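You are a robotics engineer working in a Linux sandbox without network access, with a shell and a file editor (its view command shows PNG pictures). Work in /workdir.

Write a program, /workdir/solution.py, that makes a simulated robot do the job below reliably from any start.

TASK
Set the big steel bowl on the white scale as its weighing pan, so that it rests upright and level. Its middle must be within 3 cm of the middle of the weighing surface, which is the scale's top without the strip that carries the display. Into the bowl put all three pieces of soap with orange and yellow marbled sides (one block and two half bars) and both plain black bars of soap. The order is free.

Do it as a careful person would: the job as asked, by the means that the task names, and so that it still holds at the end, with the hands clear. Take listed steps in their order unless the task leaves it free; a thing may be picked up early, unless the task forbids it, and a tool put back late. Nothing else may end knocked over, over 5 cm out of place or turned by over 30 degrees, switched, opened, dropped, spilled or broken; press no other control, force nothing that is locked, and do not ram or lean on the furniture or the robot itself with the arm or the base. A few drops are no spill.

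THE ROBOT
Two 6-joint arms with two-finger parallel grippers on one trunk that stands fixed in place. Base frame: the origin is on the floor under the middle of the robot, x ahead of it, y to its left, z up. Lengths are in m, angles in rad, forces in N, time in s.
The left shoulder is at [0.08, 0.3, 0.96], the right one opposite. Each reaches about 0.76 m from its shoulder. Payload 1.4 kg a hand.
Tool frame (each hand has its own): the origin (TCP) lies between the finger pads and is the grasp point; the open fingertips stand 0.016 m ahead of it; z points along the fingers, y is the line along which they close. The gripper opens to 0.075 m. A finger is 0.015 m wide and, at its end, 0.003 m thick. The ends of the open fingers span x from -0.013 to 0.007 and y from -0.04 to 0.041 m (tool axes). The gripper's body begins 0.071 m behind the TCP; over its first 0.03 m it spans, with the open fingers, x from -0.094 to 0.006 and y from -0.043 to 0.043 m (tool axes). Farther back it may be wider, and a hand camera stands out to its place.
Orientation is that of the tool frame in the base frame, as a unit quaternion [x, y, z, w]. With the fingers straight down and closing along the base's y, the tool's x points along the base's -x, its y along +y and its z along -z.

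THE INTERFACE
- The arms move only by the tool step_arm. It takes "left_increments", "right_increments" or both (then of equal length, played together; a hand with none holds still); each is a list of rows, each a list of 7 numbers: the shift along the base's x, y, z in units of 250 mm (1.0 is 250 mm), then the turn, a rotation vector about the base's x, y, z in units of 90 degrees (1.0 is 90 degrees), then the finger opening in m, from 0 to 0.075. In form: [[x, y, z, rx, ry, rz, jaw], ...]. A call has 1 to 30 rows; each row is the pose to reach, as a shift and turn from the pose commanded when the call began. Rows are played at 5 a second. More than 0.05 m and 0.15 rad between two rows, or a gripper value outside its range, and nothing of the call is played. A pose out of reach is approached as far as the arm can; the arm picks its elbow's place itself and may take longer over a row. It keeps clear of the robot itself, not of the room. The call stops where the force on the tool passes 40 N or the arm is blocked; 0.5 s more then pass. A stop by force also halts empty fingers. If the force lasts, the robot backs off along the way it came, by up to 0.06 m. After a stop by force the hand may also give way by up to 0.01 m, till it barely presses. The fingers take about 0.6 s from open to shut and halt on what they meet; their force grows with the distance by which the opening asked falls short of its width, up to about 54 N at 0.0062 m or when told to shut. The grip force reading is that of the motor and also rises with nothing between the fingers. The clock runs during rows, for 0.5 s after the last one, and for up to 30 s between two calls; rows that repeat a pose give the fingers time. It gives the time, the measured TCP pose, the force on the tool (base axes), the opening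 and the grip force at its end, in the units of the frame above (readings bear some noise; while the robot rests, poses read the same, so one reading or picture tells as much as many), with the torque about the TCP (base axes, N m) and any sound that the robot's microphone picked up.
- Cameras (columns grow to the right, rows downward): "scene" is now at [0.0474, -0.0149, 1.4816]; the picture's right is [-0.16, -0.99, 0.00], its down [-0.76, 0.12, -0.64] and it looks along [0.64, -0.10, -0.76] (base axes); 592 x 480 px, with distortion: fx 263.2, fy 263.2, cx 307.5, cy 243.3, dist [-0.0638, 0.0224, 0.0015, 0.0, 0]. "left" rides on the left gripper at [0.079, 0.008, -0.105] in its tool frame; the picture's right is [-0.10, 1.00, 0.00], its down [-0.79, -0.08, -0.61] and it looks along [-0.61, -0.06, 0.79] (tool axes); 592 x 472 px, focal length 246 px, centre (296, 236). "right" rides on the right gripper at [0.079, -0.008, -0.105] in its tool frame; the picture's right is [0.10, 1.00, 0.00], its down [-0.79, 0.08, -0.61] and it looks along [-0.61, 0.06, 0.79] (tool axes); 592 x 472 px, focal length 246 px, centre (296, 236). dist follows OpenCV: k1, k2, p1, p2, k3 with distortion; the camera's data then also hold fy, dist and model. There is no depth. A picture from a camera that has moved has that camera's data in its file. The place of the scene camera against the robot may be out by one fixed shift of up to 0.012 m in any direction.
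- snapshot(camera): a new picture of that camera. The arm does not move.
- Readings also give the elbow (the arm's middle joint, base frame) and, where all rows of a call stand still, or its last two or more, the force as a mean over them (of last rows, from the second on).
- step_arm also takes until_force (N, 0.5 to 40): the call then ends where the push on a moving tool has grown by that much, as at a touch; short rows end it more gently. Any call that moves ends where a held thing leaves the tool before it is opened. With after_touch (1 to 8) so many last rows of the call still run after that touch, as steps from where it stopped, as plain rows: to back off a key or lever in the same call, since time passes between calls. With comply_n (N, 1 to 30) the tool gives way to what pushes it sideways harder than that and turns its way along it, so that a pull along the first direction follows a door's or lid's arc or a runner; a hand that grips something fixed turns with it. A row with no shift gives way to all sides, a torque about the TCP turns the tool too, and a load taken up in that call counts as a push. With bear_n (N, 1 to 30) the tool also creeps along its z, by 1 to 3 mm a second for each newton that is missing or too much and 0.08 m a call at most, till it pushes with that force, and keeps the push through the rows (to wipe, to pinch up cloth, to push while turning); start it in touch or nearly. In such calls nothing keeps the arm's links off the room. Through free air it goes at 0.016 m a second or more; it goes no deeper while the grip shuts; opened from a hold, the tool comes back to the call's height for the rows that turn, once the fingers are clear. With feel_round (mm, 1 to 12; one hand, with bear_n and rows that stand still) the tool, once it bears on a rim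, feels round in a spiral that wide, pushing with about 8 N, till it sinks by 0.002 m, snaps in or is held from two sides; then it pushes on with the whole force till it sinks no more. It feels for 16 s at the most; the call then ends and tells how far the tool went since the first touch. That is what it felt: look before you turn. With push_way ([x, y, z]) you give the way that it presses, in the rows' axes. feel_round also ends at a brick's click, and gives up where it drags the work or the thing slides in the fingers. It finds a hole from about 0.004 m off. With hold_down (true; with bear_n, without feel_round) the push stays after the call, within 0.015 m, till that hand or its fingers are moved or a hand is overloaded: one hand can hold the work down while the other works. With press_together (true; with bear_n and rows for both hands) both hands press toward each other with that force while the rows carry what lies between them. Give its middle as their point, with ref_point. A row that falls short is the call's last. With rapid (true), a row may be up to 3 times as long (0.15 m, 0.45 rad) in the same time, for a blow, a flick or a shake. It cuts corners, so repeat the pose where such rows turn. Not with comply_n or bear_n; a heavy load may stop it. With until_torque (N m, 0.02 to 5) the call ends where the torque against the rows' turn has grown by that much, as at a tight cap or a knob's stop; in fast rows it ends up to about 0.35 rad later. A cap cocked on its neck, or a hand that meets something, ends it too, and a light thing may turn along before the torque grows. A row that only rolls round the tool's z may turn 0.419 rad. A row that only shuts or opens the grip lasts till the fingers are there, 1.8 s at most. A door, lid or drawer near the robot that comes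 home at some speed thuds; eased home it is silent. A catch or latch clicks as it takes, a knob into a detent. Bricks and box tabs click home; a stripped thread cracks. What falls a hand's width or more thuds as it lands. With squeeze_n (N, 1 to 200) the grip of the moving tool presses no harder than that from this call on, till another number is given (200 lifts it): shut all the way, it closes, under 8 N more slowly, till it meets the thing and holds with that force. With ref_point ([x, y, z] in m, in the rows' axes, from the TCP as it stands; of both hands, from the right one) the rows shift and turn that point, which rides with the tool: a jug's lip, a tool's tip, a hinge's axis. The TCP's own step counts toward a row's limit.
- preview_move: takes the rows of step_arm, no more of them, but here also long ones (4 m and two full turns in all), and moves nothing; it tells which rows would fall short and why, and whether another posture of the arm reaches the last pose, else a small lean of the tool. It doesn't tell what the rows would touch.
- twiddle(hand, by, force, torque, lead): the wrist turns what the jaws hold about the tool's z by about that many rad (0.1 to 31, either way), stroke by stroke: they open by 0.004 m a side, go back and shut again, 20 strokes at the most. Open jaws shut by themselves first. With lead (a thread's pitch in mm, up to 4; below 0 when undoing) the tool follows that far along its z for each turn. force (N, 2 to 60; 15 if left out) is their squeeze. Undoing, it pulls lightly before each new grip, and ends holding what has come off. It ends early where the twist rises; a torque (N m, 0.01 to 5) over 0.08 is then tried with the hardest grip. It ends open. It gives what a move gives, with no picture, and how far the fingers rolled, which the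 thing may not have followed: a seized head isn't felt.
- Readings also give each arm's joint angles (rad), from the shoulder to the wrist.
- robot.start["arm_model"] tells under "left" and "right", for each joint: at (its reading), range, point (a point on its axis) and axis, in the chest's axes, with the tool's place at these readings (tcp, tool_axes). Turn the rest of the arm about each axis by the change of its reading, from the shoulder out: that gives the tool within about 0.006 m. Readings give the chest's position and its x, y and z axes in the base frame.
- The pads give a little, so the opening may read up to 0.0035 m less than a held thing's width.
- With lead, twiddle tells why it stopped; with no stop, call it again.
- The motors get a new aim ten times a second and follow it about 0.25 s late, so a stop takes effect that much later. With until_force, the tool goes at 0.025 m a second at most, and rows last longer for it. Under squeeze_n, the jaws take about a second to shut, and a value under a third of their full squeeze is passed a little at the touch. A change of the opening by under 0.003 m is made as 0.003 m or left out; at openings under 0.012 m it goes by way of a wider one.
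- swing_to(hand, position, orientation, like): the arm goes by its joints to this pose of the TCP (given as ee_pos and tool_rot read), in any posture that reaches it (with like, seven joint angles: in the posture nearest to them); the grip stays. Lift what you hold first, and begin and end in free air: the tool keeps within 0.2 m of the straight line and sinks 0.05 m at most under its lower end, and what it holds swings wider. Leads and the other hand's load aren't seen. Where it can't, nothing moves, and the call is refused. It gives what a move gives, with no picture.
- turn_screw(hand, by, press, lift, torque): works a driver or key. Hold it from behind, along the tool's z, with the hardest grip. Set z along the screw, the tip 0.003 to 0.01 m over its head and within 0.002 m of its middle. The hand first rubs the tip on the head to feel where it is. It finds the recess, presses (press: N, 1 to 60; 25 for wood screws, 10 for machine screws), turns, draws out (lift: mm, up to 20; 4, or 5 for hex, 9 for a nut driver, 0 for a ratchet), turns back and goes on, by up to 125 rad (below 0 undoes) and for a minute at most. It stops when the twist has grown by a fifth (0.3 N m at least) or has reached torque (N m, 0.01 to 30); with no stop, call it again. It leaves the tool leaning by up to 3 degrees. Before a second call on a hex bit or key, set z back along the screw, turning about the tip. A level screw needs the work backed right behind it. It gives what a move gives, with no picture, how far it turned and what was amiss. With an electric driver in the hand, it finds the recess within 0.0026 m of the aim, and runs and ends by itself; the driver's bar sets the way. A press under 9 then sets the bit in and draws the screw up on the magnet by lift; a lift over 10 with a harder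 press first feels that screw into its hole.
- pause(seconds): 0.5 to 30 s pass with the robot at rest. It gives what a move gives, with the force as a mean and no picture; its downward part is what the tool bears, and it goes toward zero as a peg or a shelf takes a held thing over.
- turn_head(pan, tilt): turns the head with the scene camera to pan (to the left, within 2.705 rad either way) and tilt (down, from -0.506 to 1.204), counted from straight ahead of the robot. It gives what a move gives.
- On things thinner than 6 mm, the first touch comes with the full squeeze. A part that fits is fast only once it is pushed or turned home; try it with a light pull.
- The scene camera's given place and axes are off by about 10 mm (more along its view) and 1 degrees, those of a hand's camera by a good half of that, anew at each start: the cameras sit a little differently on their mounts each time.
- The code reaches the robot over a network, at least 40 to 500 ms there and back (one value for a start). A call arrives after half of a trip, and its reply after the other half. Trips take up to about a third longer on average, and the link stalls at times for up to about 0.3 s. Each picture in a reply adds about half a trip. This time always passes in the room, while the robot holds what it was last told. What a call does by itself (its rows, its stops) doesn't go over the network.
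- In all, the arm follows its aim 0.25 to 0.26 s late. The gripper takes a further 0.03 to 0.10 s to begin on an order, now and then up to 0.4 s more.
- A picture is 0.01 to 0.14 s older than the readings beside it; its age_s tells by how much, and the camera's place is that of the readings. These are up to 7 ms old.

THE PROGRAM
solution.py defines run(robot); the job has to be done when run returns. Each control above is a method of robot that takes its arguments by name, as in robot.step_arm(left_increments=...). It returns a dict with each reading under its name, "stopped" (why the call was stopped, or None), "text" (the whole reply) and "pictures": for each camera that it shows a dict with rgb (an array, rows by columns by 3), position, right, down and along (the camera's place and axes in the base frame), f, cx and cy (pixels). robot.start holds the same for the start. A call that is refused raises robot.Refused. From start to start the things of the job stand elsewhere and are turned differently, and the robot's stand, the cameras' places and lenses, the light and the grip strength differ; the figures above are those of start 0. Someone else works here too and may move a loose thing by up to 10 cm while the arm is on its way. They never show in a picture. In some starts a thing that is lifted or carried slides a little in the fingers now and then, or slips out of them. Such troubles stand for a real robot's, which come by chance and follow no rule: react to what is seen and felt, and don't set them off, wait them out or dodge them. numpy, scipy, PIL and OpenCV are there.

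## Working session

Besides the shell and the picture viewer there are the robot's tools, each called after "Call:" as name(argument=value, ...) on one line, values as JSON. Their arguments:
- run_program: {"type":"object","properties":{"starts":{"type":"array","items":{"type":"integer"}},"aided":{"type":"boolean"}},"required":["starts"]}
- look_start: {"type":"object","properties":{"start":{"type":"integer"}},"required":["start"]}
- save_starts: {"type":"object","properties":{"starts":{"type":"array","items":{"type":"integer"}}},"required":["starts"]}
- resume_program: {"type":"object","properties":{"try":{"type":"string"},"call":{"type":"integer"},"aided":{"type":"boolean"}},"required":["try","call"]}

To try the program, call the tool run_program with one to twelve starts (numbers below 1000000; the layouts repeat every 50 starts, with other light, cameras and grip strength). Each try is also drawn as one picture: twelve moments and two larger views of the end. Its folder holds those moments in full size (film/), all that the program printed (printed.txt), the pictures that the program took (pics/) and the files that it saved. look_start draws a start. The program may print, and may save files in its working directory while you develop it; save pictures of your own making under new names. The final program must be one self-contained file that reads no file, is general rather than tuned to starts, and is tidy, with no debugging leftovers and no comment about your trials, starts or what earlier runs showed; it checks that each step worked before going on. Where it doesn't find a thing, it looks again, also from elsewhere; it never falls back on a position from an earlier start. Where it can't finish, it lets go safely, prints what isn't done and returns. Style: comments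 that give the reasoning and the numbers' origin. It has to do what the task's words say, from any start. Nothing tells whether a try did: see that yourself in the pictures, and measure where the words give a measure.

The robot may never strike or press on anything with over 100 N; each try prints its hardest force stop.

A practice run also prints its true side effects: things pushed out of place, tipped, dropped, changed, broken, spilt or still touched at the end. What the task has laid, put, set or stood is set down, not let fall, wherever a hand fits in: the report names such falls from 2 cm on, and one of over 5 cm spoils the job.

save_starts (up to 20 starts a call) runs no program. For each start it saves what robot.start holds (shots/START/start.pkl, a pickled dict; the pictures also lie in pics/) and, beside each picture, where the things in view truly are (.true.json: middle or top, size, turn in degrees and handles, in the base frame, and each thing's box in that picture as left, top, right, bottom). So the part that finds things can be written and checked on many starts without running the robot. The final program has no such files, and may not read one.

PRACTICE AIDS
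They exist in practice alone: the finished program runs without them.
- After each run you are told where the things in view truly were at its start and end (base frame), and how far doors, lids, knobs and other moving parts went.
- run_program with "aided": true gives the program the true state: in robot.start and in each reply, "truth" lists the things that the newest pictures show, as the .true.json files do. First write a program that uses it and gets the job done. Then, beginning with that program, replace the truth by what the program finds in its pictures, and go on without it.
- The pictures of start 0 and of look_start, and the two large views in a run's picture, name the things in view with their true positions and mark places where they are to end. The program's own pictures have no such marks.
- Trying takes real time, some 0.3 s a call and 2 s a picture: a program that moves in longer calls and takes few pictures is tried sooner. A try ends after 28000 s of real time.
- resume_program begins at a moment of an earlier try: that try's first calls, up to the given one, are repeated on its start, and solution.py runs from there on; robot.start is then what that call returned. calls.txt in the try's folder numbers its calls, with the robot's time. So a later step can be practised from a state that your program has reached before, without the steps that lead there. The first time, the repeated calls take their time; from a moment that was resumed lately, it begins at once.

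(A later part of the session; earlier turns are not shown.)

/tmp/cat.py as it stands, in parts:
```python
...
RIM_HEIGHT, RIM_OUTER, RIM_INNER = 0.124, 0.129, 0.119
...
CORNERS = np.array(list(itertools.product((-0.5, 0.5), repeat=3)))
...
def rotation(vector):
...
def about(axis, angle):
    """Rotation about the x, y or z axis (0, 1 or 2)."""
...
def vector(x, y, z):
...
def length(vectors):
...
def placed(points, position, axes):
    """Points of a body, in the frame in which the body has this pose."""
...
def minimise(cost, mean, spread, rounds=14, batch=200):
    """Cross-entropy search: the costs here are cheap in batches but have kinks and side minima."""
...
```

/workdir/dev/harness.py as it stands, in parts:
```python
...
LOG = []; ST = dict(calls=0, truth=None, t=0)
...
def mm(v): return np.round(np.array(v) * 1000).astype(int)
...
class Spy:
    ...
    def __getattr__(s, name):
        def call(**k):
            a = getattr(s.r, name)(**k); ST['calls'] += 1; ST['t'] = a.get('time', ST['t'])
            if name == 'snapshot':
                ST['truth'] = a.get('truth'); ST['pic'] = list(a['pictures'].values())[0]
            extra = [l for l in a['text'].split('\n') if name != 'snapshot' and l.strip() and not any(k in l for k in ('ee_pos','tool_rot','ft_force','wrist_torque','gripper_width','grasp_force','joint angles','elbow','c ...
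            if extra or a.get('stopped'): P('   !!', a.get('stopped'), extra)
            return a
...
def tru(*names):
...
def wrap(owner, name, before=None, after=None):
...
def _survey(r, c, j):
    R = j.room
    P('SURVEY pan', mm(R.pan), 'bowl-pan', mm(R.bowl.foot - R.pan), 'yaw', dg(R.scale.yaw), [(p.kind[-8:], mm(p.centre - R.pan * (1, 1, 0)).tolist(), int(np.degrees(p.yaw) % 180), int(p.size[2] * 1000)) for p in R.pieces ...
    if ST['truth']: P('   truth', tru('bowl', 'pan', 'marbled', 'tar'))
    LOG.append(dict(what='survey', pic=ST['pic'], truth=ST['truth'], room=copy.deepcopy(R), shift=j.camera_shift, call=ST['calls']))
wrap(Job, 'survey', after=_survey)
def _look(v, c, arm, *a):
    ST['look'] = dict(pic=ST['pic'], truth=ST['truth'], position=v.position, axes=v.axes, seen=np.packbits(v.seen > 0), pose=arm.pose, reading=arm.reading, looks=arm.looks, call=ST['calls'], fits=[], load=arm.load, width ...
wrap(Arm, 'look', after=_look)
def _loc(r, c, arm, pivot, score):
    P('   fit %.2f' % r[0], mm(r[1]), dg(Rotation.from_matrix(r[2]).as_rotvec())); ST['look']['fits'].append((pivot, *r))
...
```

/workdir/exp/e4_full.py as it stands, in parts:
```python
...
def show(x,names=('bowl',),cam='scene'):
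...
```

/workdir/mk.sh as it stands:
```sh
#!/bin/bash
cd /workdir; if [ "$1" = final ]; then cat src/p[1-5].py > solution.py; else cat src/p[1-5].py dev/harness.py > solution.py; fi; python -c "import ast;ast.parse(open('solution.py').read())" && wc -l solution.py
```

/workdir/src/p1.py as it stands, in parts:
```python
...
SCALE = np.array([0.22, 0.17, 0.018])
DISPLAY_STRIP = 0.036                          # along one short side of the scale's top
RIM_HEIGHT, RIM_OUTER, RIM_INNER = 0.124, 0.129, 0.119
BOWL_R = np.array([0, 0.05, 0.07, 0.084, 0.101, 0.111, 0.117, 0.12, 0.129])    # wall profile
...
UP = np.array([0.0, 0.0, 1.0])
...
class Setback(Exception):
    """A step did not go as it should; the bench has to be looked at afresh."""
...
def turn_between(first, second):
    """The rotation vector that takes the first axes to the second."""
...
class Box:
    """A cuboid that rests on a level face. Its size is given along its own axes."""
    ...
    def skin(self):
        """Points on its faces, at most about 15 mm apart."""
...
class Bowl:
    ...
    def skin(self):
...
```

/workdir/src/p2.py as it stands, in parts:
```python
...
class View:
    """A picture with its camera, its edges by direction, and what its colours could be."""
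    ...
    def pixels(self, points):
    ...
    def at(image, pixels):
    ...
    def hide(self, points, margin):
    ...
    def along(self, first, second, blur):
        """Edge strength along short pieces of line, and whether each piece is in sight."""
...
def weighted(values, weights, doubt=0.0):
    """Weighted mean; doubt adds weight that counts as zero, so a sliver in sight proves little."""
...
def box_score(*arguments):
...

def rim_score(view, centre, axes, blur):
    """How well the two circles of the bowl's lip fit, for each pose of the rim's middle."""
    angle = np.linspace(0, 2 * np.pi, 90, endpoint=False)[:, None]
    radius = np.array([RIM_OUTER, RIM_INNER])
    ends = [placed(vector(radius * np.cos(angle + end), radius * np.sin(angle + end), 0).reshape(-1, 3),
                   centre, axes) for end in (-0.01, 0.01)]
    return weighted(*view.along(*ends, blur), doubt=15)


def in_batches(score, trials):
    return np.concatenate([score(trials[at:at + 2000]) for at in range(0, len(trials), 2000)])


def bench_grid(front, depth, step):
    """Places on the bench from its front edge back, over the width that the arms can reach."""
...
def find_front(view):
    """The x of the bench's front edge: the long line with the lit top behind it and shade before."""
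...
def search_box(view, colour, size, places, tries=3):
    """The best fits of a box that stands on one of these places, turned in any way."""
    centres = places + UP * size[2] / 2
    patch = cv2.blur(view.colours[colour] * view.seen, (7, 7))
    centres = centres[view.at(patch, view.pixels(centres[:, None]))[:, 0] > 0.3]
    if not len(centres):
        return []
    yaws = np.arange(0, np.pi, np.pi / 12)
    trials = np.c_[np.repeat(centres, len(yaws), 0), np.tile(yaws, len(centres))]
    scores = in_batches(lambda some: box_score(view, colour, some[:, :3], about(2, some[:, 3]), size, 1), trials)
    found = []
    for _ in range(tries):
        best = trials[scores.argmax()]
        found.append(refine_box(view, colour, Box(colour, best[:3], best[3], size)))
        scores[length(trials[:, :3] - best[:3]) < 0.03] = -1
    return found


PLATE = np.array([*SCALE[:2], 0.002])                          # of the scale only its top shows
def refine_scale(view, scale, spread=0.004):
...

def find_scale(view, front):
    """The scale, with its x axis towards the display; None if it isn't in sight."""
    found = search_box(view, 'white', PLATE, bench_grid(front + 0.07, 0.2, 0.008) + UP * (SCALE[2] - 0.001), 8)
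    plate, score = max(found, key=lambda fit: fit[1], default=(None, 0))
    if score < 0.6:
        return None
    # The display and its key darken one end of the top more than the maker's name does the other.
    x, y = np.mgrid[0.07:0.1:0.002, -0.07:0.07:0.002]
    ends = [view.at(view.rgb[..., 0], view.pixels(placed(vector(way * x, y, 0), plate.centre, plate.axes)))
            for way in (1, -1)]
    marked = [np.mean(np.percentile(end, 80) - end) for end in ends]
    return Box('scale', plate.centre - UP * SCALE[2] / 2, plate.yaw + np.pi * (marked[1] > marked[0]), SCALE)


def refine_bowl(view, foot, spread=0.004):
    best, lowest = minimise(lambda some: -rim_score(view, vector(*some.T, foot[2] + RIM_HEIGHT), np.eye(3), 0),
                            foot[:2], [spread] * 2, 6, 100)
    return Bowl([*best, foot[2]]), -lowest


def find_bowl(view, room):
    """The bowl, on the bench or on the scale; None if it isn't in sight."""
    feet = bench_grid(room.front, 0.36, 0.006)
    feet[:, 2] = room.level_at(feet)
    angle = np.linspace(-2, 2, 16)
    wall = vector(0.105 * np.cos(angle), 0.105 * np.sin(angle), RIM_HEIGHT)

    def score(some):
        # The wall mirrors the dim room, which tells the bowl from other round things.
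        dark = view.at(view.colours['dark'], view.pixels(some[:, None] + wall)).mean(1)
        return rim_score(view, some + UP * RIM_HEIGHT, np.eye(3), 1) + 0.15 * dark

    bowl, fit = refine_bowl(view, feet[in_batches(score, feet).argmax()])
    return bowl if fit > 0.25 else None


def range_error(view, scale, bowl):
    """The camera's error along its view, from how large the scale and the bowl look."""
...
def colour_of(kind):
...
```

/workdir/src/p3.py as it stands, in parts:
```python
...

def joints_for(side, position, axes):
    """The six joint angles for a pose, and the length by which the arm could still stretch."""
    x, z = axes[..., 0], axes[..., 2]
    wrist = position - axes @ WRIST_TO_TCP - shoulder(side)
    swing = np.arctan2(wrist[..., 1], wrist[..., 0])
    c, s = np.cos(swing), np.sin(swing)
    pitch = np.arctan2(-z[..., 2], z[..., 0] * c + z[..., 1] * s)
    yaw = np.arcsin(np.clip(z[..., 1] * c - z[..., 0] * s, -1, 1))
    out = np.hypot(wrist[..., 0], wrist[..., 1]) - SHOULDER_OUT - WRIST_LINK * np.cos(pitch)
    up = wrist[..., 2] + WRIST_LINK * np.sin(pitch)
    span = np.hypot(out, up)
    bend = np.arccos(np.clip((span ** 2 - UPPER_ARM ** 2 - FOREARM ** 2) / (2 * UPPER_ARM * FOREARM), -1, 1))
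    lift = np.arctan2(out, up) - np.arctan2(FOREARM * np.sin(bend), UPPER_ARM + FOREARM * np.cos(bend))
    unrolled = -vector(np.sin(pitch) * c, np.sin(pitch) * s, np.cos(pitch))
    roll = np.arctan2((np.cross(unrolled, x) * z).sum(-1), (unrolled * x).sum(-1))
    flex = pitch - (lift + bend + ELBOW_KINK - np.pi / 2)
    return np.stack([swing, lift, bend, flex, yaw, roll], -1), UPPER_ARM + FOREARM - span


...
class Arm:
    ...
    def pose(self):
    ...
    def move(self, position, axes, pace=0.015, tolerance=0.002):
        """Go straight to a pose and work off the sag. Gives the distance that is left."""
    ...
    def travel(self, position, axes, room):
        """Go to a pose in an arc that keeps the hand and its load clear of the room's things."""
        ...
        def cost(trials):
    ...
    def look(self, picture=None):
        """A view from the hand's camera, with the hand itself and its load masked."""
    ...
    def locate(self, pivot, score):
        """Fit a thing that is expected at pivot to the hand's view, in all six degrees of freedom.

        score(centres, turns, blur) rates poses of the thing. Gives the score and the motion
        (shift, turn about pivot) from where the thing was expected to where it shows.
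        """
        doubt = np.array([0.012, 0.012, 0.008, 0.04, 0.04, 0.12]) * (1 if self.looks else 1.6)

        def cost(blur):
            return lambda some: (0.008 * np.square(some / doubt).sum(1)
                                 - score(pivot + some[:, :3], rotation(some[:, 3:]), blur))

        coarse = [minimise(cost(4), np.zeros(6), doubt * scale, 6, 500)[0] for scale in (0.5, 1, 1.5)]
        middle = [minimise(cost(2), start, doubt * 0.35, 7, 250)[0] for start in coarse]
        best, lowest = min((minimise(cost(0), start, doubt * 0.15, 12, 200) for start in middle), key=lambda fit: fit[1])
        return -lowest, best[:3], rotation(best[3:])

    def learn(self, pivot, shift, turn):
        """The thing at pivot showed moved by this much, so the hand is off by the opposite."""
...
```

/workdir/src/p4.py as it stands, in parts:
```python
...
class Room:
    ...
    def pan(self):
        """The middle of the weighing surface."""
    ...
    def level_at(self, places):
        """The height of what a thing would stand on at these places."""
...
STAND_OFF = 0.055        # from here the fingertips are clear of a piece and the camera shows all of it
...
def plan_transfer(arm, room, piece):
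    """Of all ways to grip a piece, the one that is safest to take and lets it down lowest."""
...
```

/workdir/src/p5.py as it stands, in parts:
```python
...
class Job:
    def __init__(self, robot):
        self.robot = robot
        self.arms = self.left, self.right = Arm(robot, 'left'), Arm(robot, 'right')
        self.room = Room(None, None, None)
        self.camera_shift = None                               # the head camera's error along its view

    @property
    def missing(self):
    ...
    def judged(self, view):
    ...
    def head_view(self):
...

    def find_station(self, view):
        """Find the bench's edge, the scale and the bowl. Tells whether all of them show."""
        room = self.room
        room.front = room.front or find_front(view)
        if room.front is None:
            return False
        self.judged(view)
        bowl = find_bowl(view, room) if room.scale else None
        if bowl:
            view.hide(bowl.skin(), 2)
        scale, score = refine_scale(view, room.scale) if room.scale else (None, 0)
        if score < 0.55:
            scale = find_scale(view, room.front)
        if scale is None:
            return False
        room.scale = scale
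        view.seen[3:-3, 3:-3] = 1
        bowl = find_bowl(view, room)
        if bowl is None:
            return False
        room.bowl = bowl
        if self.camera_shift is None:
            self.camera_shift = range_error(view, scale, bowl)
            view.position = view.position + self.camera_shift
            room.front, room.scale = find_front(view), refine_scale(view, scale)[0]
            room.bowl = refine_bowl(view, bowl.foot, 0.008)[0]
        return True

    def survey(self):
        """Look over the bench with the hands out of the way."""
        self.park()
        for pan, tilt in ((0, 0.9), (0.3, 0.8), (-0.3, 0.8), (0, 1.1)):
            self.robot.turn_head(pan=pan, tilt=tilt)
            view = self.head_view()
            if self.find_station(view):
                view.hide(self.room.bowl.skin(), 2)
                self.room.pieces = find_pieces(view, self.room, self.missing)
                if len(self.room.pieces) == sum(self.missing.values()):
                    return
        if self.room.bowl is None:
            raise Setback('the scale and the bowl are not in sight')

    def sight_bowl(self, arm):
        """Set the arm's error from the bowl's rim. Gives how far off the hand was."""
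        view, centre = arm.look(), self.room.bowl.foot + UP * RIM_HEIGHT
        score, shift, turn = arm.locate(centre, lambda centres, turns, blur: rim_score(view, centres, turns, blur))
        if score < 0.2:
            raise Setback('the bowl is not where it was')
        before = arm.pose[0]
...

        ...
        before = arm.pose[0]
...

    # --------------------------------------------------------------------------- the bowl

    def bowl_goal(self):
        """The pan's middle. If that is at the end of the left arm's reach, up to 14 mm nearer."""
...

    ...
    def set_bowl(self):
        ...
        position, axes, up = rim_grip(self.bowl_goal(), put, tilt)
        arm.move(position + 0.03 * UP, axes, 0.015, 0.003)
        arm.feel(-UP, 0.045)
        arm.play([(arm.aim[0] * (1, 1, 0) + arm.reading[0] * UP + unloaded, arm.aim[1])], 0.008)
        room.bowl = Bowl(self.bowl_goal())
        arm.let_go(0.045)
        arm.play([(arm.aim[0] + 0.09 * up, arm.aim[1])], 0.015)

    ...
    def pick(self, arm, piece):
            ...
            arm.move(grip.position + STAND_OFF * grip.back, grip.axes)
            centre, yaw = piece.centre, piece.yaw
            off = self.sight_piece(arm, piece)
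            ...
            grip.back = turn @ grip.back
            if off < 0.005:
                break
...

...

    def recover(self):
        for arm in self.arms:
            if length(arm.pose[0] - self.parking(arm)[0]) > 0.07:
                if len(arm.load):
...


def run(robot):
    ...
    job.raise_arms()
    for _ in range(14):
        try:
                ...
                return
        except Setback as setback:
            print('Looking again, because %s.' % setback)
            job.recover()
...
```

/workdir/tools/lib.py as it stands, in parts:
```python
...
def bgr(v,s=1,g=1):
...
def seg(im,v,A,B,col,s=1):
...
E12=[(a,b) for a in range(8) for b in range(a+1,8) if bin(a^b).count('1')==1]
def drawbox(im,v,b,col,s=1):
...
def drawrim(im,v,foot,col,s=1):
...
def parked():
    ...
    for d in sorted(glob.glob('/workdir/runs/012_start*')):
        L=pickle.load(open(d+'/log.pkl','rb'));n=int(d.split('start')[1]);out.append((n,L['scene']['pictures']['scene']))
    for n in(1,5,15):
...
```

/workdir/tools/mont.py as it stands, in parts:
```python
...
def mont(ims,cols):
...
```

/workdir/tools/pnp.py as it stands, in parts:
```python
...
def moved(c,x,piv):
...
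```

```bash
cd /workdir && ls runs/013_start5; head -40 runs/013_start5/debug.txt | cut -c1-260; cat >> tools/lib.py <<'EOF'
def unflat(o):
    if isinstance(o,dict) and '_c' in o:
        r=object.__new__(globals()[o['_c']]);r.__dict__.update({k:unflat(v) for k,v in o.items() if k!='_c'});return r
    return [unflat(x) for x in o] if isinstance(o,list) else o
def log(d):
    L=pickle.load(open(d+'/log.pkl','rb'))
    for e in L:
        e['run']=d
        for k in('room','piece'):
            if k in e:e[k]=unflat(e[k])
    return L
def view_of(e):
    if e['what']=='survey':
        v=View(e['pic']);v.position=v.position+(0 if e['shift'] is None else e['shift']);return v
    if e['what']=='peek':
        p,R=e['pose'];return View(e['pic'],p+R@e['camera'][0],R@e['camera'][1])
    v=View(e['pic'],e['position'],e['axes']);v.seen=np.unpackbits(e['seen'])[:v.seen.size].reshape(v.seen.shape).astype(np.float32);return v
def drawpose(im,v,c,R,size,col,s=1):
    C=placed(CORNERS*size,c,R);seg(im,v,C[[a for a,_ in E12]],C[[a for _,a in E12]],col,s)
def drawring(im,v,c,R,col,s=1):
    a=np.linspace(0,2*np.pi,120)
    for r in(RIM_OUTER,RIM_INNER):
        P=placed(vector(r*np.cos(a),r*np.sin(a),0),c,R);k=((P-v.position)@v.axes)[:,2]>0.02;k=k[:-1:2]&k[1::2];seg(im,v,P[:-1:2][k],P[1::2][k],col,s)
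def picture(e):
    v=view_of(e);im=bgr(v,1,0.8)
    if e['what']=='survey':
        im=bgr(v,2);r=e['room'];drawrim(im,v,r.bowl.foot,(0,255,0),2);drawbox(im,v,r.scale,(0,0,255),2)
        for b in r.pieces:drawbox(im,v,b,(255,0,0),2)
        c=(v.pixels(r.pan+[0,0.1,0])*2).astype(int);im=im[max(0,c[1]-260):c[1]+212,max(0,c[0]-296):c[0]+296]
    elif e['what']=='peek':
        if len(e['load']):
            for q in v.pixels(placed(e['load'],*e['pose'])).astype(int):cv2.circle(im,tuple(map(int,q)),1,(255,0,0),-1)
    else:
        im[v.seen<.5]=im[v.seen<.5]*.6+(60,0,60)
        if e['fits']:
            k=int(np.argmax([f[1] for f in e['fits']]));pv,sc,sh,tu=e['fits'][k][:4]
            if e['what']=='sight_bowl':drawring(im,v,pv,np.eye(3),(0,0,255));drawring(im,v,pv+sh,tu,(0,255,0))
            else:
                p=e['piece'];drawpose(im,v,pv,p.axes,p.size,(0,0,255));drawpose(im,v,pv+sh,tu@about(2,p.yaw+k*np.pi/2),p.size,(0,255,0))
            cv2.putText(im,'%.2f'%sc,(3,40),0,.6,(0,255,255),2)
    cv2.putText(im,'%s %d %s'%(e['run'][-9:],e['call'],e.get('label',e['what'])),(3,18),0,.6,(0,255,255),2)
    return im
EOF
cat > tools/show.py <<'EOF'
exec(open('/workdir/tools/lib.py').read())
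L=[e for d in sorted(glob.glob('/workdir/runs/'+sys.argv[1])) for e in log(d)]
L=[e for e in L if eval(sys.argv[2],dict(e,w=e['what'],l=e.get('label')))] if len(sys.argv)>2 else L
if len(sys.argv)>3:L=eval('L['+sys.argv[3]+']')
cols=int(sys.argv[4]) if len(sys.argv)>4 else 4;s=min(1,1500/cols/592)
cv2.imwrite('/workdir/view/a.png',mont([cv2.resize(picture(e),None,fx=s,fy=s,interpolation=cv2.INTER_AREA) for e in L],cols));print(len(L))
EOF
python tools/show.py 013_start5 True :12
```

```text
calls.txt
debug.txt
film
film.png
log.pkl
pics
printed.txt
solution.py
[4|9] SURVEY pan [524 -87 878] bowl-pan [  28 -224  -18] yaw 0.1 [('half bar', [-71, 284, 879], 72, 37), ('half bar', [-71, 284, 916], 72, 37), ('lack bar', [-24, 142, 874], 92, 27), ('lack bar', [-24, 142, 900], 92, 27), ('ed block', [-63, 397, 904], 32, 89)]
[4|9]    truth [('steel mixing b', [540, -310, 922], -90.0, 0), ('kitchen scale ', [512, -80, 878], 90.0, None), ('marbled soap h', [446, 210, 916], -90.0, 0), ('marbled soap h', [445, 209, 879], -90.0, 0), ('marbled soap b', [453, 327, 904], 93.0, 0), ('tar s
[4|9] CARRY [-100.3 -100.3   41.3]
[5|14]    !! None ['left_mean force: [-0.62, -1.89, -2.35]', 'right_mean force: [-0.35, 1.99, -1.92]']
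[11|22]    fit 0.33 [-15 -48   8] [-4.8  0.5  0.7]
[11|22]    sight_bowl off 50 hand err [ 15  45 -15] [ 4.8 -0.4  0. ]
[15|26]    fit 0.40 [-10 -20  -2] [ 2.6 -1.4 -0.8]
[15|26]    sight_bowl off 26 hand err [27 67 -7] [ 2.2  1.  -0. ]
[19|31]    move miss [0 0 4] lead [-1  0  7] slack 57
[20|31]    fit 0.41 [-3 -5 -3] [ 0.5 -2.3  1.6]
[20|31]    sight_bowl off 8 hand err [32 72 -3] [ 1.7  3.3 -0.1]
[27|37]    peek before [('steel mixing b', [508, -370, 922], -90.0, 0)] believed mid 
[28|40]    !! None ['left_mean force: [-0.49, -1.27, -1.38]', 'right_mean force: [-4.15, 2.03, -0.34]']
[28|40]    took 16
[29|40]    peek took [('steel mixing b', [521, -371, 924], -97.0, 2)] believed mid [ 552 -311  916]
[43|57]    feel True [3.8, 4.3, 5.2, 4.5, 5.2, 0.8, 1.9] at [ 506 -199  983] side [4 3 0]
[45|58]    peek release [('steel mixing b', [501, -153, 942], -97.0, 2)] believed mid [533 -82 942]
[46|60]    !! None ['left_mean force: [-0.39, -1.16, -1.0]', 'right_mean force: [0.5, -0.07, 2.28]']
[47|60]    peek released [('steel mixing b', [504, -153, 940], -97.0, 0)] believed mid 
[51|68] SURVEY pan [523 -87 878] bowl-pan [ -9 -69   0] yaw 0.1 [('half bar', [-70, 284, 879], 72, 37), ('half bar', [-70, 284, 916], 72, 37), ('lack bar', [-23, 142, 874], 92, 27), ('lack bar', [-23, 142, 900], 92, 27), ('ed block', [-61, 397, 904], 35, 89)]
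[51|68]    truth [('steel mixing b', [504, -153, 940], -97.0, 0), ('marbled soap h', [446, 210, 916], -90.0, 0), ('marbled soap h', [445, 209, 879], -90.0, 0), ('marbled soap b', [453, 327, 904], 93.0, 0), ('tar soap bar', [490, 67, 900], -90.0, 0), ('tar soap
[51|68] CARRY [-100.3 -100.3   41.3]
[52|72]    !! None ['left_mean force: [-0.37, -0.79, -0.64]', 'right_mean force: [-0.51, 1.97, -2.76]']
[57|80]    fit 0.17 [10 -2 19] [-0.   2.4 -0.9]
[57|80] SETBACK <run_path>.Setback: the bowl is not where it was
[58|80]    peek release [('steel mixing b', [504, -153, 940], -97.0, 0)] believed mid 
[59|83]    !! None ['left_mean force: [-0.54, -0.67, -0.64]', 'right_mean force: [-3.28, 0.63, -2.35]']
[60|83]    peek released [('steel mixing b', [504, -153, 940], -97.0, 0)] believed mid 
[64|90] SURVEY pan [523 -87 878] bowl-pan [ -9 -70   0] yaw 0.1 [('half bar', [-70, 284, 879], 72, 37), ('half bar', [-70, 284, 916], 72, 37), ('lack bar', [-23, 142, 874], 92, 27), ('lack bar', [-23, 142, 900], 92, 27), ('ed block', [-61, 397, 904], 35, 89)]
[64|90]    truth [('steel mixing b', [504, -153, 940], -97.0, 0), ('marbled soap h', [446, 210, 916], -90.0, 0), ('marbled soap h', [445, 209, 879], -90.0, 0), ('marbled soap b', [453, 327, 904], 93.0, 0), ('tar soap bar', [490, 67, 900], -90.0, 0), ('tar soap
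[64|90] CARRY [-100.3 -100.3   41.3]
[65|95]    !! None ['left_mean force: [-0.53, -0.7, -0.37]', 'right_mean force: [0.62, -1.24, 1.3]']
[68|100]    fit 0.18 [15 -1 17] [ 0.3  1.5 -2.4]
[68|100] SETBACK <run_path>.Setback: the bowl is not where it was
[69|100]    peek release [('steel mixing b', [504, -153, 940], -97.0, 0)] believed mid 
[70|103]    !! None ['left_mean force: [-0.28, -0.58, -0.52]', 'right_mean force: [0.57, -1.04, 1.95]']
[71|103]    peek released [('steel mixing b', [504, -153, 940], -97.0, 0)] believed mid 
[75|111] SURVEY pan [523 -87 878] bowl-pan [ -9 -69   0] yaw 0.1 [('half bar', [-70, 284, 879], 72, 37), ('half bar', [-70, 284, 916], 72, 37), ('lack bar', [-23, 142, 874], 91, 27), ('lack bar', [-23, 142, 900], 91, 27), ('ed block', [-61, 397, 904], 35, 89)]
[75|111]    truth [('steel mixing b', [504, -153, 940], -97.0, 0), ('marbled soap h', [446, 210, 916], -90.0, 0), ('marbled soap h', [445, 209, 879], -90.0, 0), ('marbled soap b', [453, 327, 904], 93.0, 0), ('tar soap bar', [490, 67, 900], -90.0, 0), ('tar soa
[75|111] CARRY [-100.3 -100.3   41.3]
12
```

View /workdir/view/a.png

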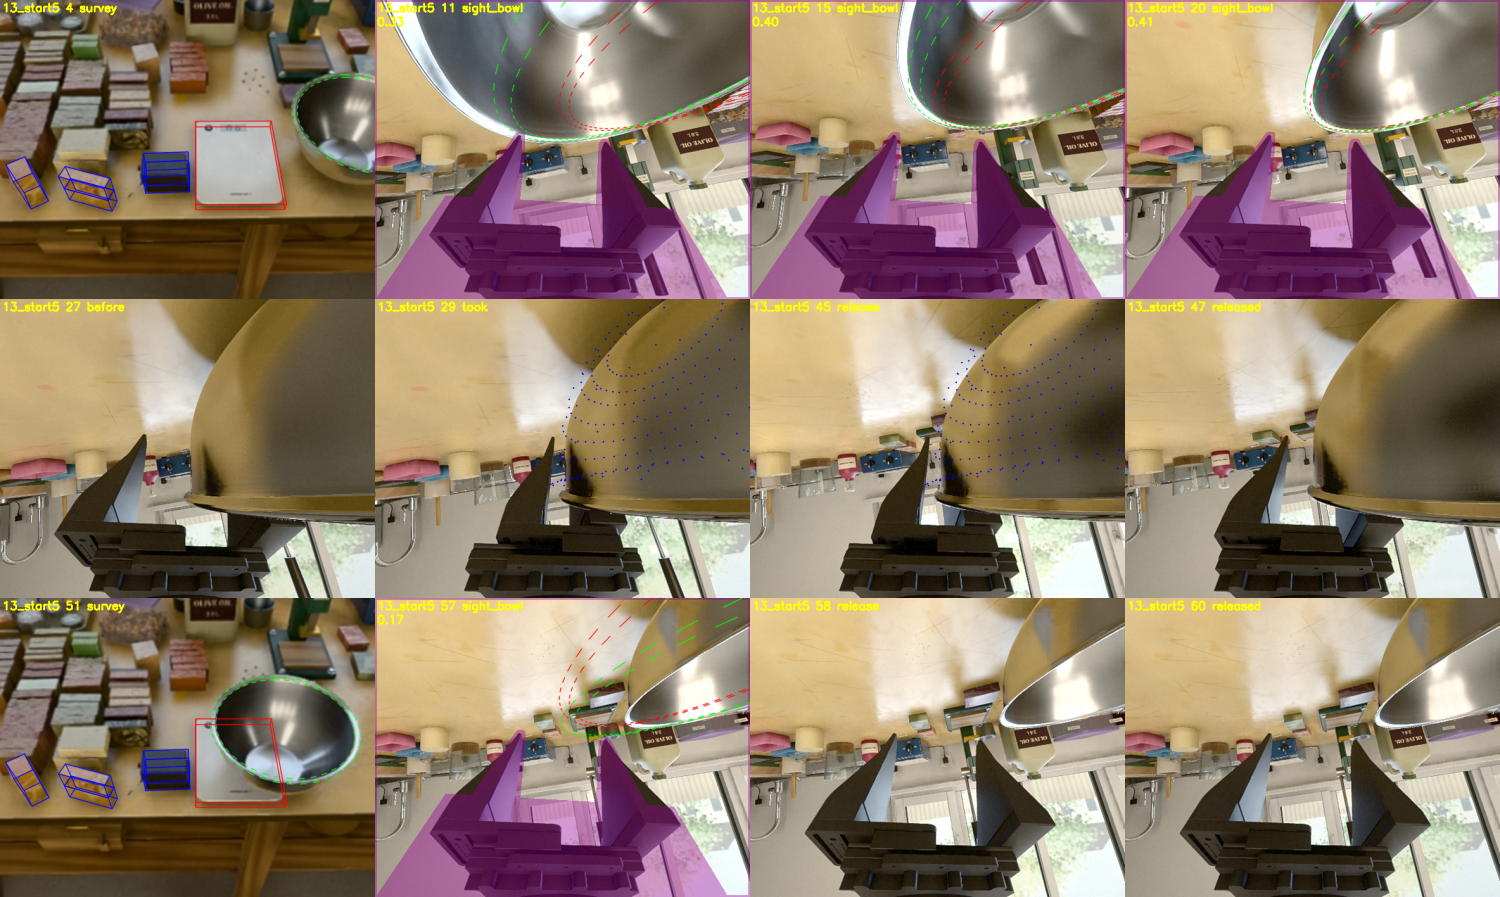

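```bash
cd /workdir && python - <<'EOF'
exec(open('/workdir/tools/lib.py').read())
L=[e for e in log('runs/013_start5') if e['what']=='sight_bowl']
ims=[bgr(view_of(e),2)[:560] for e in (L[0],L[2])]
cv2.imwrite('view/a.png',np.vstack(ims))
EOF
ls runs/006_start0/pics runs/008_start5/pics | tr '\n' ' '
```

```text
runs/006_start0/pics: 000_left.json 000_left.png 000_right.json 000_right.png 000_scene.json 000_scene.png 007_scene.json 007_scene.png 009_right.json 009_right.png 011_right.json 011_right.png 012_scene.json 012_scene.png 014_right.json 014_right.png 015_scene.json 015_scene.png 018_scene.json 018_scene.png 020_right.json 020_right.png 021_scene.json 021_scene.png 023_right.json 023_right.png 024_scene.json 024_scene.png 026_scene.json 026_scene.png 028_scene.json 028_scene.png 030_scene.json 030_scene.png 032_scene.json 032_scene.png 034_scene.json 034_scene.png 035_right.json 035_right.png  runs/008_start5/pics: 000_left.json 000_left.png 000_right.json 000_right.png 000_scene.json 000_scene.png 019_scene.json 019_scene.png 056_scene.json 056_scene.png 058_scene.json 058_scene.png 089_scene.json 089_scene.png 091_scene.json 091_scene.png 107_scene.json 107_scene.png 109_scene.json 109_scene.png 113_scene.json 113_scene.png 
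```

View /workdir/view/a.png

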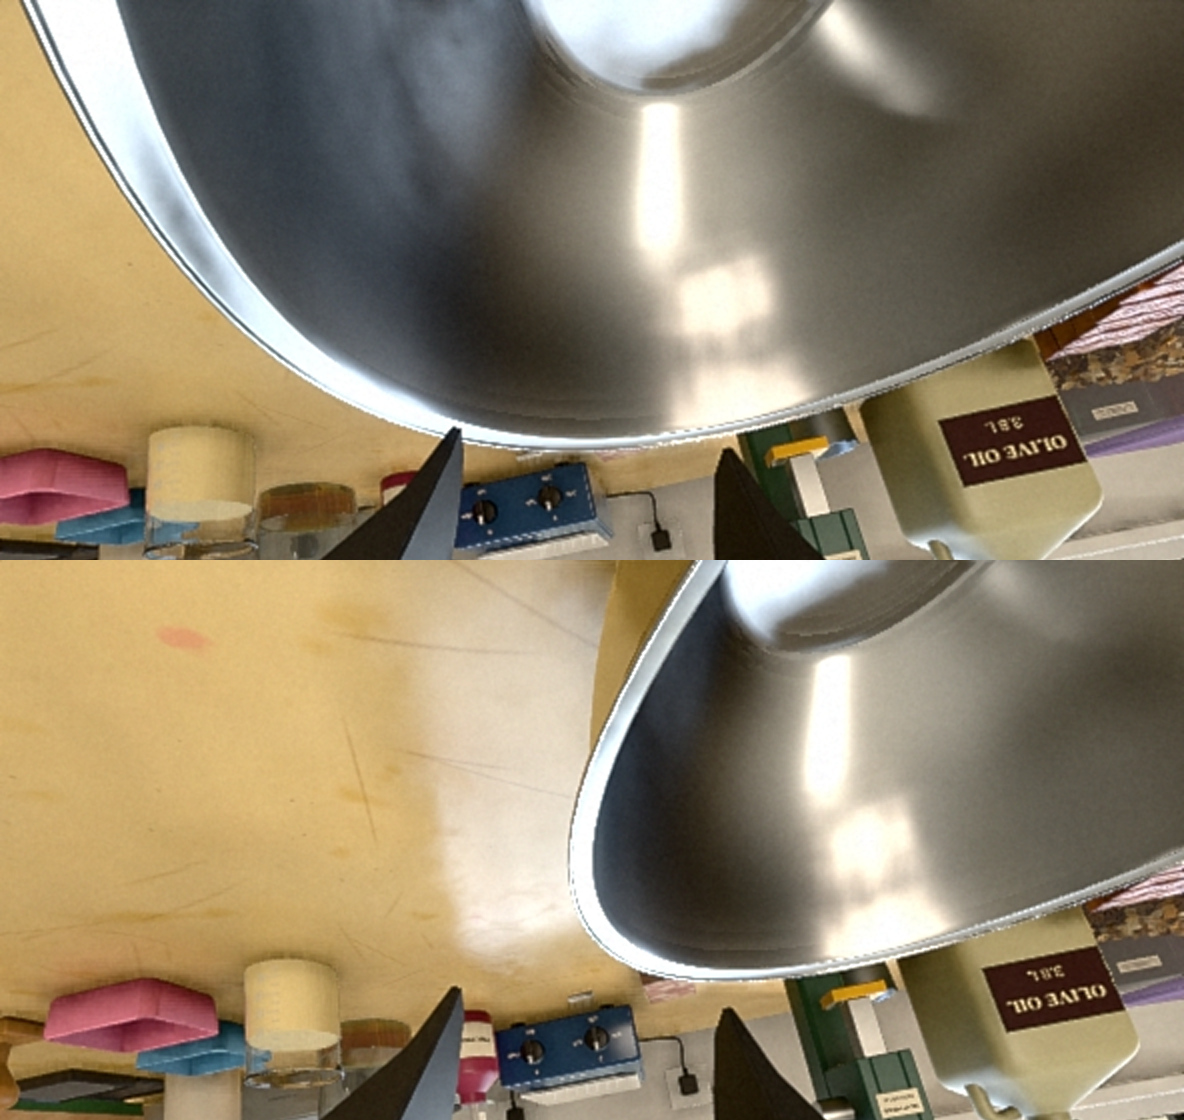

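```bash
cd /workdir && cat > /tmp/t8.py <<'EOF'
exec(open('/workdir/tools/lib.py').read())
L=[e for e in log('runs/013_start5') if e['what']=='sight_bowl']
def sc(view,centre,axes,blur,rin,dz):
    angle=np.linspace(0,2*np.pi,120,endpoint=False)[:,None]
    radius=np.array([RIM_OUTER,rin]);z=np.array([0,dz])
    ends=[placed(vector(radius*np.cos(angle+end),radius*np.sin(angle+end),z).reshape(-1,3),centre,axes) for end in(-.01,.01)]
    st,seen=view.along(*ends,blur)
    w=np.sqrt(length(view.pixels(ends[0])-view.pixels(ends[1])))*seen
    return weighted(st,w,doubt=10)
ims=[]
for e,tc in zip(L[:4],[(508,-370,984)]*3+[(504,-153,1002)]):
    v=view_of(e);c=np.array(tc)/1000+v.position-(e['position']-(e['pose'][0]-e['reading'][0]))
    doubt=np.array([.02,.02,.012,.05,.05,1e-3])
    best=None
    for k in range(5):
        b=minimise(lambda s:-sc(v,c+s[:,:3],rotation(s[:,3:]),4,.122,0),np.zeros(6),doubt,8,500)[0]
        b=minimise(lambda s:-sc(v,c+s[:,:3],rotation(s[:,3:]),2,.122,0),b,doubt*.3,10,300)[0]
        b,l=minimise(lambda s:-sc(v,c+s[:,:3],rotation(s[:,3:]),0,.122,0),b,doubt*.1,14,300)
        if best is None or l<best[1]:best=b,l
    b=best[0];print(e['call'],b,best[1])
    for dz in(-.003,-.002,-.001,0,.001):
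        print(dz,[round(-minimise(lambda s:-sc(v,c+s[:,:3],rotation(s[:,3:]),0,r,dz),b,doubt*.06,14,200)[1],2) for r in(.119,.12,.121,.122,.123,.124)])
    RIM_INNER=.122
    im=bgr(v);drawring(im,v,c+b[:3],rotation(b[3:]),(0,255,0));ims.append(im[:300])
cv2.imwrite('view/a.png',mont(ims,2))
EOF
python /tmp/t8.py
```

```text
11 [-0.01  -0.     0.009 -0.076 -0.056  0.001] -0.5482765456953781
-0.003 [np.float64(0.4), np.float64(0.42), np.float64(0.42), np.float64(0.5), np.float64(0.53), np.float64(0.53)]
-0.002 [np.float64(0.51), np.float64(0.51), np.float64(0.51), np.float64(0.52), np.float64(0.59), np.float64(0.53)]
-0.001 [np.float64(0.49), np.float64(0.52), np.float64(0.54), np.float64(0.56), np.float64(0.57), np.float64(0.49)]
0 [np.float64(0.51), np.float64(0.54), np.float64(0.53), np.float64(0.55), np.float64(0.52), np.float64(0.46)]
0.001 [np.float64(0.52), np.float64(0.53), np.float64(0.55), np.float64(0.54), np.float64(0.56), np.float64(0.57)]
15 [ 0.008 -0.009  0.007  0.047 -0.101  0.   ] -0.5421012702640708
-0.003 [np.float64(0.35), np.float64(0.52), np.float64(0.53), np.float64(0.57), np.float64(0.57), np.float64(0.54)]
-0.002 [np.float64(0.48), np.float64(0.48), np.float64(0.53), np.float64(0.58), np.float64(0.57), np.float64(0.54)]
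-0.001 [np.float64(0.48), np.float64(0.5), np.float64(0.54), np.float64(0.58), np.float64(0.54), np.float64(0.54)]
0 [np.float64(0.5), np.float64(0.51), np.float64(0.5), np.float64(0.54), np.float64(0.55), np.float64(0.52)]
0.001 [np.float64(0.49), np.float64(0.51), np.float64(0.52), np.float64(0.54), np.float64(0.58), np.float64(0.59)]
20 [ 0.001 -0.01   0.004 -0.021 -0.067 -0.002] -0.5010351587748647
-0.003 [np.float64(0.44), np.float64(0.51), np.float64(0.51), np.float64(0.53), np.float64(0.57), np.float64(0.49)]
-0.002 [np.float64(0.5), np.float64(0.48), np.float64(0.49), np.float64(0.52), np.float64(0.57), np.float64(0.55)]
-0.001 [np.float64(0.47), np.float64(0.48), np.float64(0.5), np.float64(0.51), np.float64(0.53), np.float64(0.52)]
0 [np.float64(0.46), np.float64(0.48), np.float64(0.49), np.float64(0.5), np.float64(0.51), np.float64(0.55)]
0.001 [np.float64(0.47), np.float64(0.48), np.float64(0.5), np.float64(0.52), np.float64(0.55), np.float64(0.59)]
57 [ 0.019  0.008  0.004  0.006 -0.062 -0.001] -0.48105368659557246
-0.003 [np.float64(0.51), np.float64(0.5), np.float64(0.54), np.float64(0.53), np.float64(0.55), np.float64(0.53)]
-0.002 [np.float64(0.47), np.float64(0.48), np.float64(0.5), np.float64(0.49), np.float64(0.5), np.float64(0.52)]
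-0.001 [np.float64(0.45), np.float64(0.45), np.float64(0.46), np.float64(0.48), np.float64(0.48), np.float64(0.47)]
0 [np.float64(0.44), np.float64(0.47), np.float64(0.48), np.float64(0.48), np.float64(0.49), np.float64(0.5)]
0.001 [np.float64(0.45), np.float64(0.46), np.float64(0.5), np.float64(0.5), np.float64(0.49), np.float64(0.5)]
```

View /workdir/view/a.png

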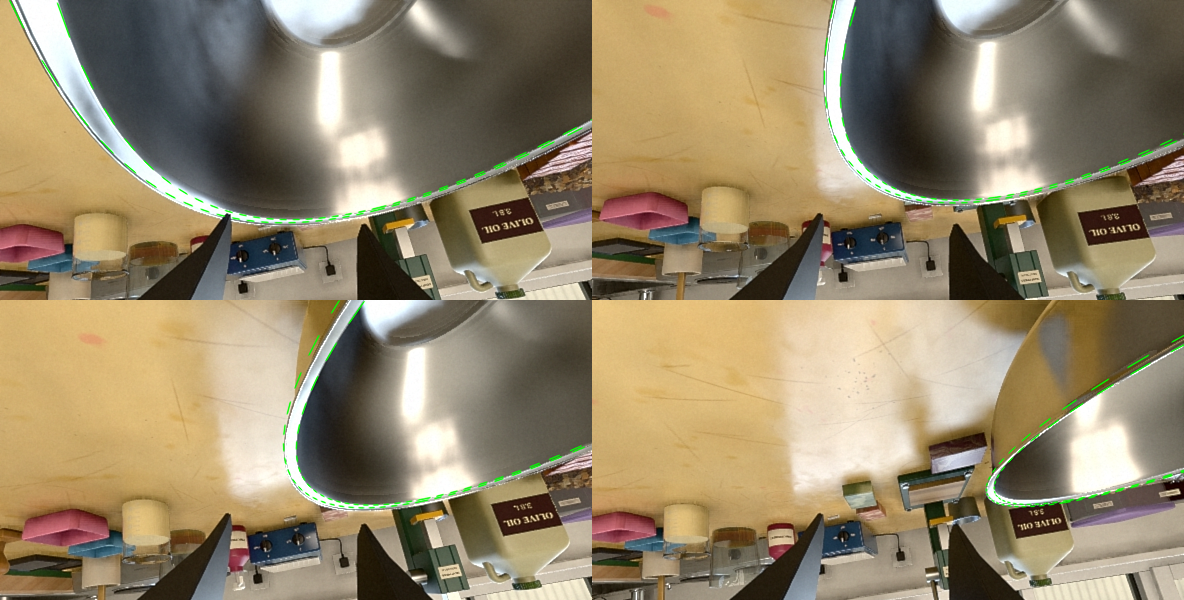

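```bash
cd /workdir && python - <<'EOF'
s=open('src/p1.py').read()
s=s.replace("0.124, 0.129, 0.119","0.124, 0.129, 0.1225")
open('src/p1.py','w').write(s)
s=open('src/p2.py').read()
a=s.index("def rim_score");b=s.index("def in_batches")
s=s[:a]+'''def rim_score(view, centre, axes, blur):
    """How well the two circles of the bowl's lip fit, for each pose of the rim's middle."""
    angle = np.linspace(0, 2 * np.pi, 90, endpoint=False)[:, None]
    radius, height = np.array([RIM_OUTER, RIM_INNER]), np.array([0, -0.0015])
    ends = [placed(vector(radius * np.cos(angle + end), radius * np.sin(angle + end), height).reshape(-1, 3),
                   centre, axes) for end in (-0.01, 0.01)]
    strength, seen = view.along(*ends, blur)
    near = np.sqrt(length(view.pixels(ends[0]) - view.pixels(ends[1])))     # the near part tells more
    return weighted(strength, seen * near, doubt=15)


'''+s[b:]
s=s.replace("cv2.blur(view.colours[colour] * view.seen, (7, 7))","cv2.blur(np.maximum(view.colours[colour], 1 - view.seen), (7, 7))")
a=s.index("def find_scale");b=s.index("def refine_bowl")
s=s[:a]+'''def find_scale(view, front, former=None):
    """The scale, with its x axis towards the display; None if it isn't in sight."""
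    if former:
        scale, score = refine_scale(view, former)
        if score > 0.55:
            return scale
    found = search_box(view, 'white', PLATE, bench_grid(front + 0.07, 0.2, 0.008) + UP * (SCALE[2] - 0.001), 8)
    plate, score = max(found, key=lambda fit: fit[1], default=(None, 0))
    if score < 0.6:
        return None
    if former:                                                 # the bowl may hide the display by now
        reverse = np.cos(plate.yaw - former.yaw) < 0
    else:
        # The display and its key darken one end of the top more than the maker's name does the other.
        x, y = np.mgrid[0.07:0.1:0.002, -0.07:0.07:0.002]
        ends = [view.at(view.rgb[..., 0], view.pixels(placed(vector(way * x, y, 0), plate.centre, plate.axes)))
                for way in (1, -1)]
        reverse = np.argmax([np.mean(np.percentile(end, 80) - end) for end in ends])
    return Box('scale', plate.centre - UP * SCALE[2] / 2, plate.yaw + np.pi * reverse, SCALE)


'''+s[b:]
s=s.replace('''def find_bowl(view, room):
    """The bowl, on the bench or on the scale; None if it isn't in sight."""
    feet = bench_grid(room.front, 0.36, 0.006)
    feet[:, 2] = room.level_at(feet)
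''','''def find_bowl(view, room, height=None):
    """The bowl, standing on the bench or the scale, or held at a height; None if it isn't in sight."""
    feet = bench_grid(room.front, 0.36, 0.006)
    feet[:, 2] = height or room.level_at(feet)
''')
open('src/p2.py','w').write(s)

s=open('src/p3.py').read()
a=s.index("        coarse = [minimise(cost(4)");b=s.index("        return -lowest, best[:3], rotation")
s=s[:a]+'''        coarse = [minimise(cost(4), np.zeros(6), doubt * scale, 7, 500)[0] for scale in (0.5, 1, 1.5, 2)]
        middle = [minimise(cost(2), start, doubt * 0.35, 9, 250)[0] for start in coarse]
        best, _ = min((minimise(cost(0), start, doubt * 0.15, 10, 200) for start in middle), key=lambda fit: fit[1])
        best, lowest = minimise(cost(0), best, doubt * 0.1, 16, 250)
'''+s[b:]
open('src/p3.py','w').write(s)

s=open('src/p5.py').read()
s=s.replace("""error along its view
""","""error along its view
        self.retrying = False
""")
a=s.index("    def find_station");b=s.index("    def survey")
s=s[:a]+'''    def find_station(self, view, held_at=None):
        """Find the bench's edge, the scale and the bowl, and mask the bowl. Tells whether all show."""
        room = self.room
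        room.front = room.front or find_front(view)
        if room.front is None:
            return False
        self.judged(view)
        room.scale = room.scale or find_scale(view, room.front)
        bowl = room.scale and find_bowl(view, room, held_at)
        if not bowl:
            return False
        if self.camera_shift is None:
            self.camera_shift = range_error(view, room.scale, bowl)
            view.position = view.position + self.camera_shift
            room.front, room.scale = find_front(view), refine_scale(view, room.scale)[0]
            bowl = refine_bowl(view, bowl.foot, 0.008)[0]
        view.hide(bowl.skin(), 2)
        scale = find_scale(view, room.front, room.scale)
        room.scale, room.bowl = scale or room.scale, bowl
        return scale is not None

'''+s[b:]
s=s.replace("""                view.hide(self.room.bowl.skin(), 2)
                self.room.pieces""","""                self.room.pieces""")
a=s.index("    def sight_bowl");b=s.index("    # --------------------------------------------------------------------------- the bowl")
s=s[:a]+'''    def check_place(self, name, fits, shift, arm):
        """A thing that shows well away from its place may have been moved. Only when the head camera
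        has seen it there once more is the difference taken for the hand's own error."""
        if not fits or length(shift) > (0.055 if self.retrying or len(arm.load) else 0.022):
            raise Setback('the %s is not where it was seen' % name)

    def sight_bowl(self, arm):
        """Set the arm's error from the bowl's rim. Gives how far off the hand was."""
        view, centre = arm.look(), self.room.bowl.foot + UP * RIM_HEIGHT
        score, shift, turn = arm.locate(centre, lambda centres, turns, blur: rim_score(view, centres, turns, blur))
        self.check_place('bowl', score > 0.3, shift, arm)
        before = arm.pose[0]
        arm.learn(centre, shift, rotation(np.cross(UP, turn[:, 2])))       # a circle shows no yaw
        return length(arm.pose[0] - before)

    def sight_piece(self, arm, piece):
        """Set the arm's error and the piece's yaw from a close view. Gives how far off the hand was."""
        view = self.judged(arm.look())
        quarters = (0, 1) if piece.size[2] == piece.size.max() else (0,)    # from afar, an upright piece looks square
        fits = []
        for yaw in piece.yaw + np.pi / 2 * np.array(quarters):
            fits.append((*arm.locate(piece.centre, lambda centres, turns, blur: box_score(
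                view, colour_of(piece.kind), centres, turns @ about(2, yaw), piece.size, blur)), yaw))
        score, shift, turn, yaw = max(fits, key=lambda fit: fit[0])
        self.check_place(piece.kind, score > 0.5, shift, arm)
        tilt, before = rotation(np.cross(UP, turn[:, 2])), arm.pose[0]
        turned = yaw + turn_between(tilt, turn)[2] - piece.yaw
        piece.yaw += turned
        arm.learn(piece.centre, shift, tilt)
        return length(arm.pose[0] - before) + 0.03 * abs(turned)

'''+s[b:]
s=s.replace("""        arm.move(position + 0.03 * UP, axes, 0.015, 0.003)
""","""        arm.move(position + 0.03 * UP, axes, 0.015, 0.003)
        # Held at one side, the bowl droops by about 3 degrees, which lowers its middle by 6 mm.
        if self.find_station(self.head_view(), room.pan[2] + 0.03 - 0.006):
            position = position + (self.bowl_goal() - room.bowl.foot) * (1, 1, 0)
            arm.move(position + 0.03 * UP, axes, 0.015, 0.003)
""")
a=s.index("            centre, yaw = piece.centre, piece.yaw");b=s.index("            if off < 0.005:")
s=s[:a]+'''            yaw = piece.yaw
            off = self.sight_piece(arm, piece)
            turn = about(2, piece.yaw - yaw)
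            grip.position = piece.centre + turn @ (grip.position - piece.centre)
            grip.axes, grip.back = turn @ grip.axes, turn @ grip.back
            if abs(piece.yaw - yaw) > 0.2:
                grip = plan_transfer(arm, room, piece)
                arm.travel(grip.position + STAND_OFF * grip.back, grip.axes, room)
'''+s[b:]
s=s.replace("""                return
        except Setback as setback:""","""                return
            job.retrying = False
        except Setback as setback:""")
s=s.replace("""    def recover(self):
""","""    def recover(self):
        self.retrying = True
""")
s=s.replace("for _ in range(14):","for _ in range(11):")
open('src/p5.py','w').write(s)
s=open('dev/harness.py').read()
s=s.replace("'time:')","'time:','mean force')")
s=s.replace("P('   truth', tru('bowl', 'pan', 'marbled', 'tar'))","P('   truth', ' '.join('%s%s%s' % (o[0][:3] + o[0][-1], o[1], (int(o[2]), o[3])) for o in tru('bowl', 'pan', 'marbled', 'tar')).replace(', ', ','))")
s=s.replace("[(p.kind[-8:], mm(p.centre - R.pan * (1, 1, 0)).tolist(), int(np.degrees(p.yaw) % 180), int(p.size[2] * 1000)) for p in R.pieces])","' '.join('%s%s%d/%d' % (p.kind[-8:].strip()[:4], mm(p.centre - R.pan * (1, 1, 0)).tolist(), int(np.degrees(p.yaw) % 180), int(p.size[2] * 1000)) for p in R.pieces).replace(', ', ','))")
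s=s.replace("wrap(Job, 'survey', after=_survey)","""wrap(Job, 'survey', after=_survey)
def _st(r, c, j, view, held=None):
    if held or not r:
        P('   station', r, j.room.bowl and mm(j.room.bowl.foot - j.room.pan), tru('bowl')); LOG.append(dict(what='survey', label='held' if held else 'lost', pic=ST['pic'], truth=ST['truth'], room=copy.deepcopy(j.room), shift=j.camera_shift, call=ST['calls']))
wrap(Job, 'find_station', after=_st)""")
open('dev/harness.py','w').write(s)
EOF
./mk.sh; python /tmp/t3.py
```

```text
1276 solution.py
0 pan err [ -1.6   -12.295   0.   ] bowl rel [-1.007 -1.208  0.   ] front -0.11240010741732787 range -0.012000000000000004 1.5
10 pan err [ 3.299 -3.777  0.   ] bowl rel [-6.94  -1.167  0.   ] front -0.10929872900339987 range -0.012000000000000002 1.5
18 pan err [-4.038 13.202  0.   ] bowl rel [-7.336 -2.642  0.   ] front -0.11596187571626837 range 0.0 1.6
2 pan err [-5.578 19.3    0.   ] bowl rel [ 2.468 -5.175  0.   ] front -0.11642190469484848 range -0.036000000000000004 1.4
20 pan err [-6.901 -5.324  0.   ] bowl rel [ 8.336 -1.664  0.   ] front -0.11709915090072331 range 0.0 1.4
3 pan err [-9.637 11.973  0.   ] bowl rel [-0.494 -3.788  0.   ] front -0.1123627752633396 range -0.024 1.4
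34 pan err [1.887 3.097 0.   ] bowl rel [-0.67  -3.286  0.   ] front -0.11388748781224178 range -0.012000000000000004 1.3
4 pan err [-13.097  -1.893   0.   ] bowl rel [ 1.969 -5.045  0.   ] front -0.11290284368604758 range 0.005999999999999998 1.3
6 pan err [-4.321  3.38   0.   ] bowl rel [ 3.312 -3.715  0.   ] front -0.11367944936584395 range -0.005999999999999998 1.3
7 pan err [22.622 10.824  0.   ] bowl rel [-10.563  -2.219   0.   ] front -0.11662152948806692 range 0.005999999999999998 1.4
8 pan err [11.211 22.872  0.   ] bowl rel [ 2.684 -2.878  0.   ] front -0.11521116709919177 range -0.030000000000000002 1.3
9 pan err [-17.912   2.458   0.   ] bowl rel [ 3.199 -4.6    0.   ] front -0.11408807543647681 range -0.012000000000000002 1.4
1 pan err [-15.061  -6.49    0.   ] bowl rel [ 1.566 -1.266  0.   ] front -0.11493924667411293 range -0.012000000000000004 1.5
5 pan err [10.839 -6.302  0.   ] bowl rel [ 1.783 -0.262  0.   ] front -0.11483869639159017 range 0.011999999999999995 1.4
15 pan err [  3.854 -16.779   0.   ] bowl rel [-0.036 -0.314  0.   ] front -0.11185441399898166 range -0.005999999999999998 1.3
```

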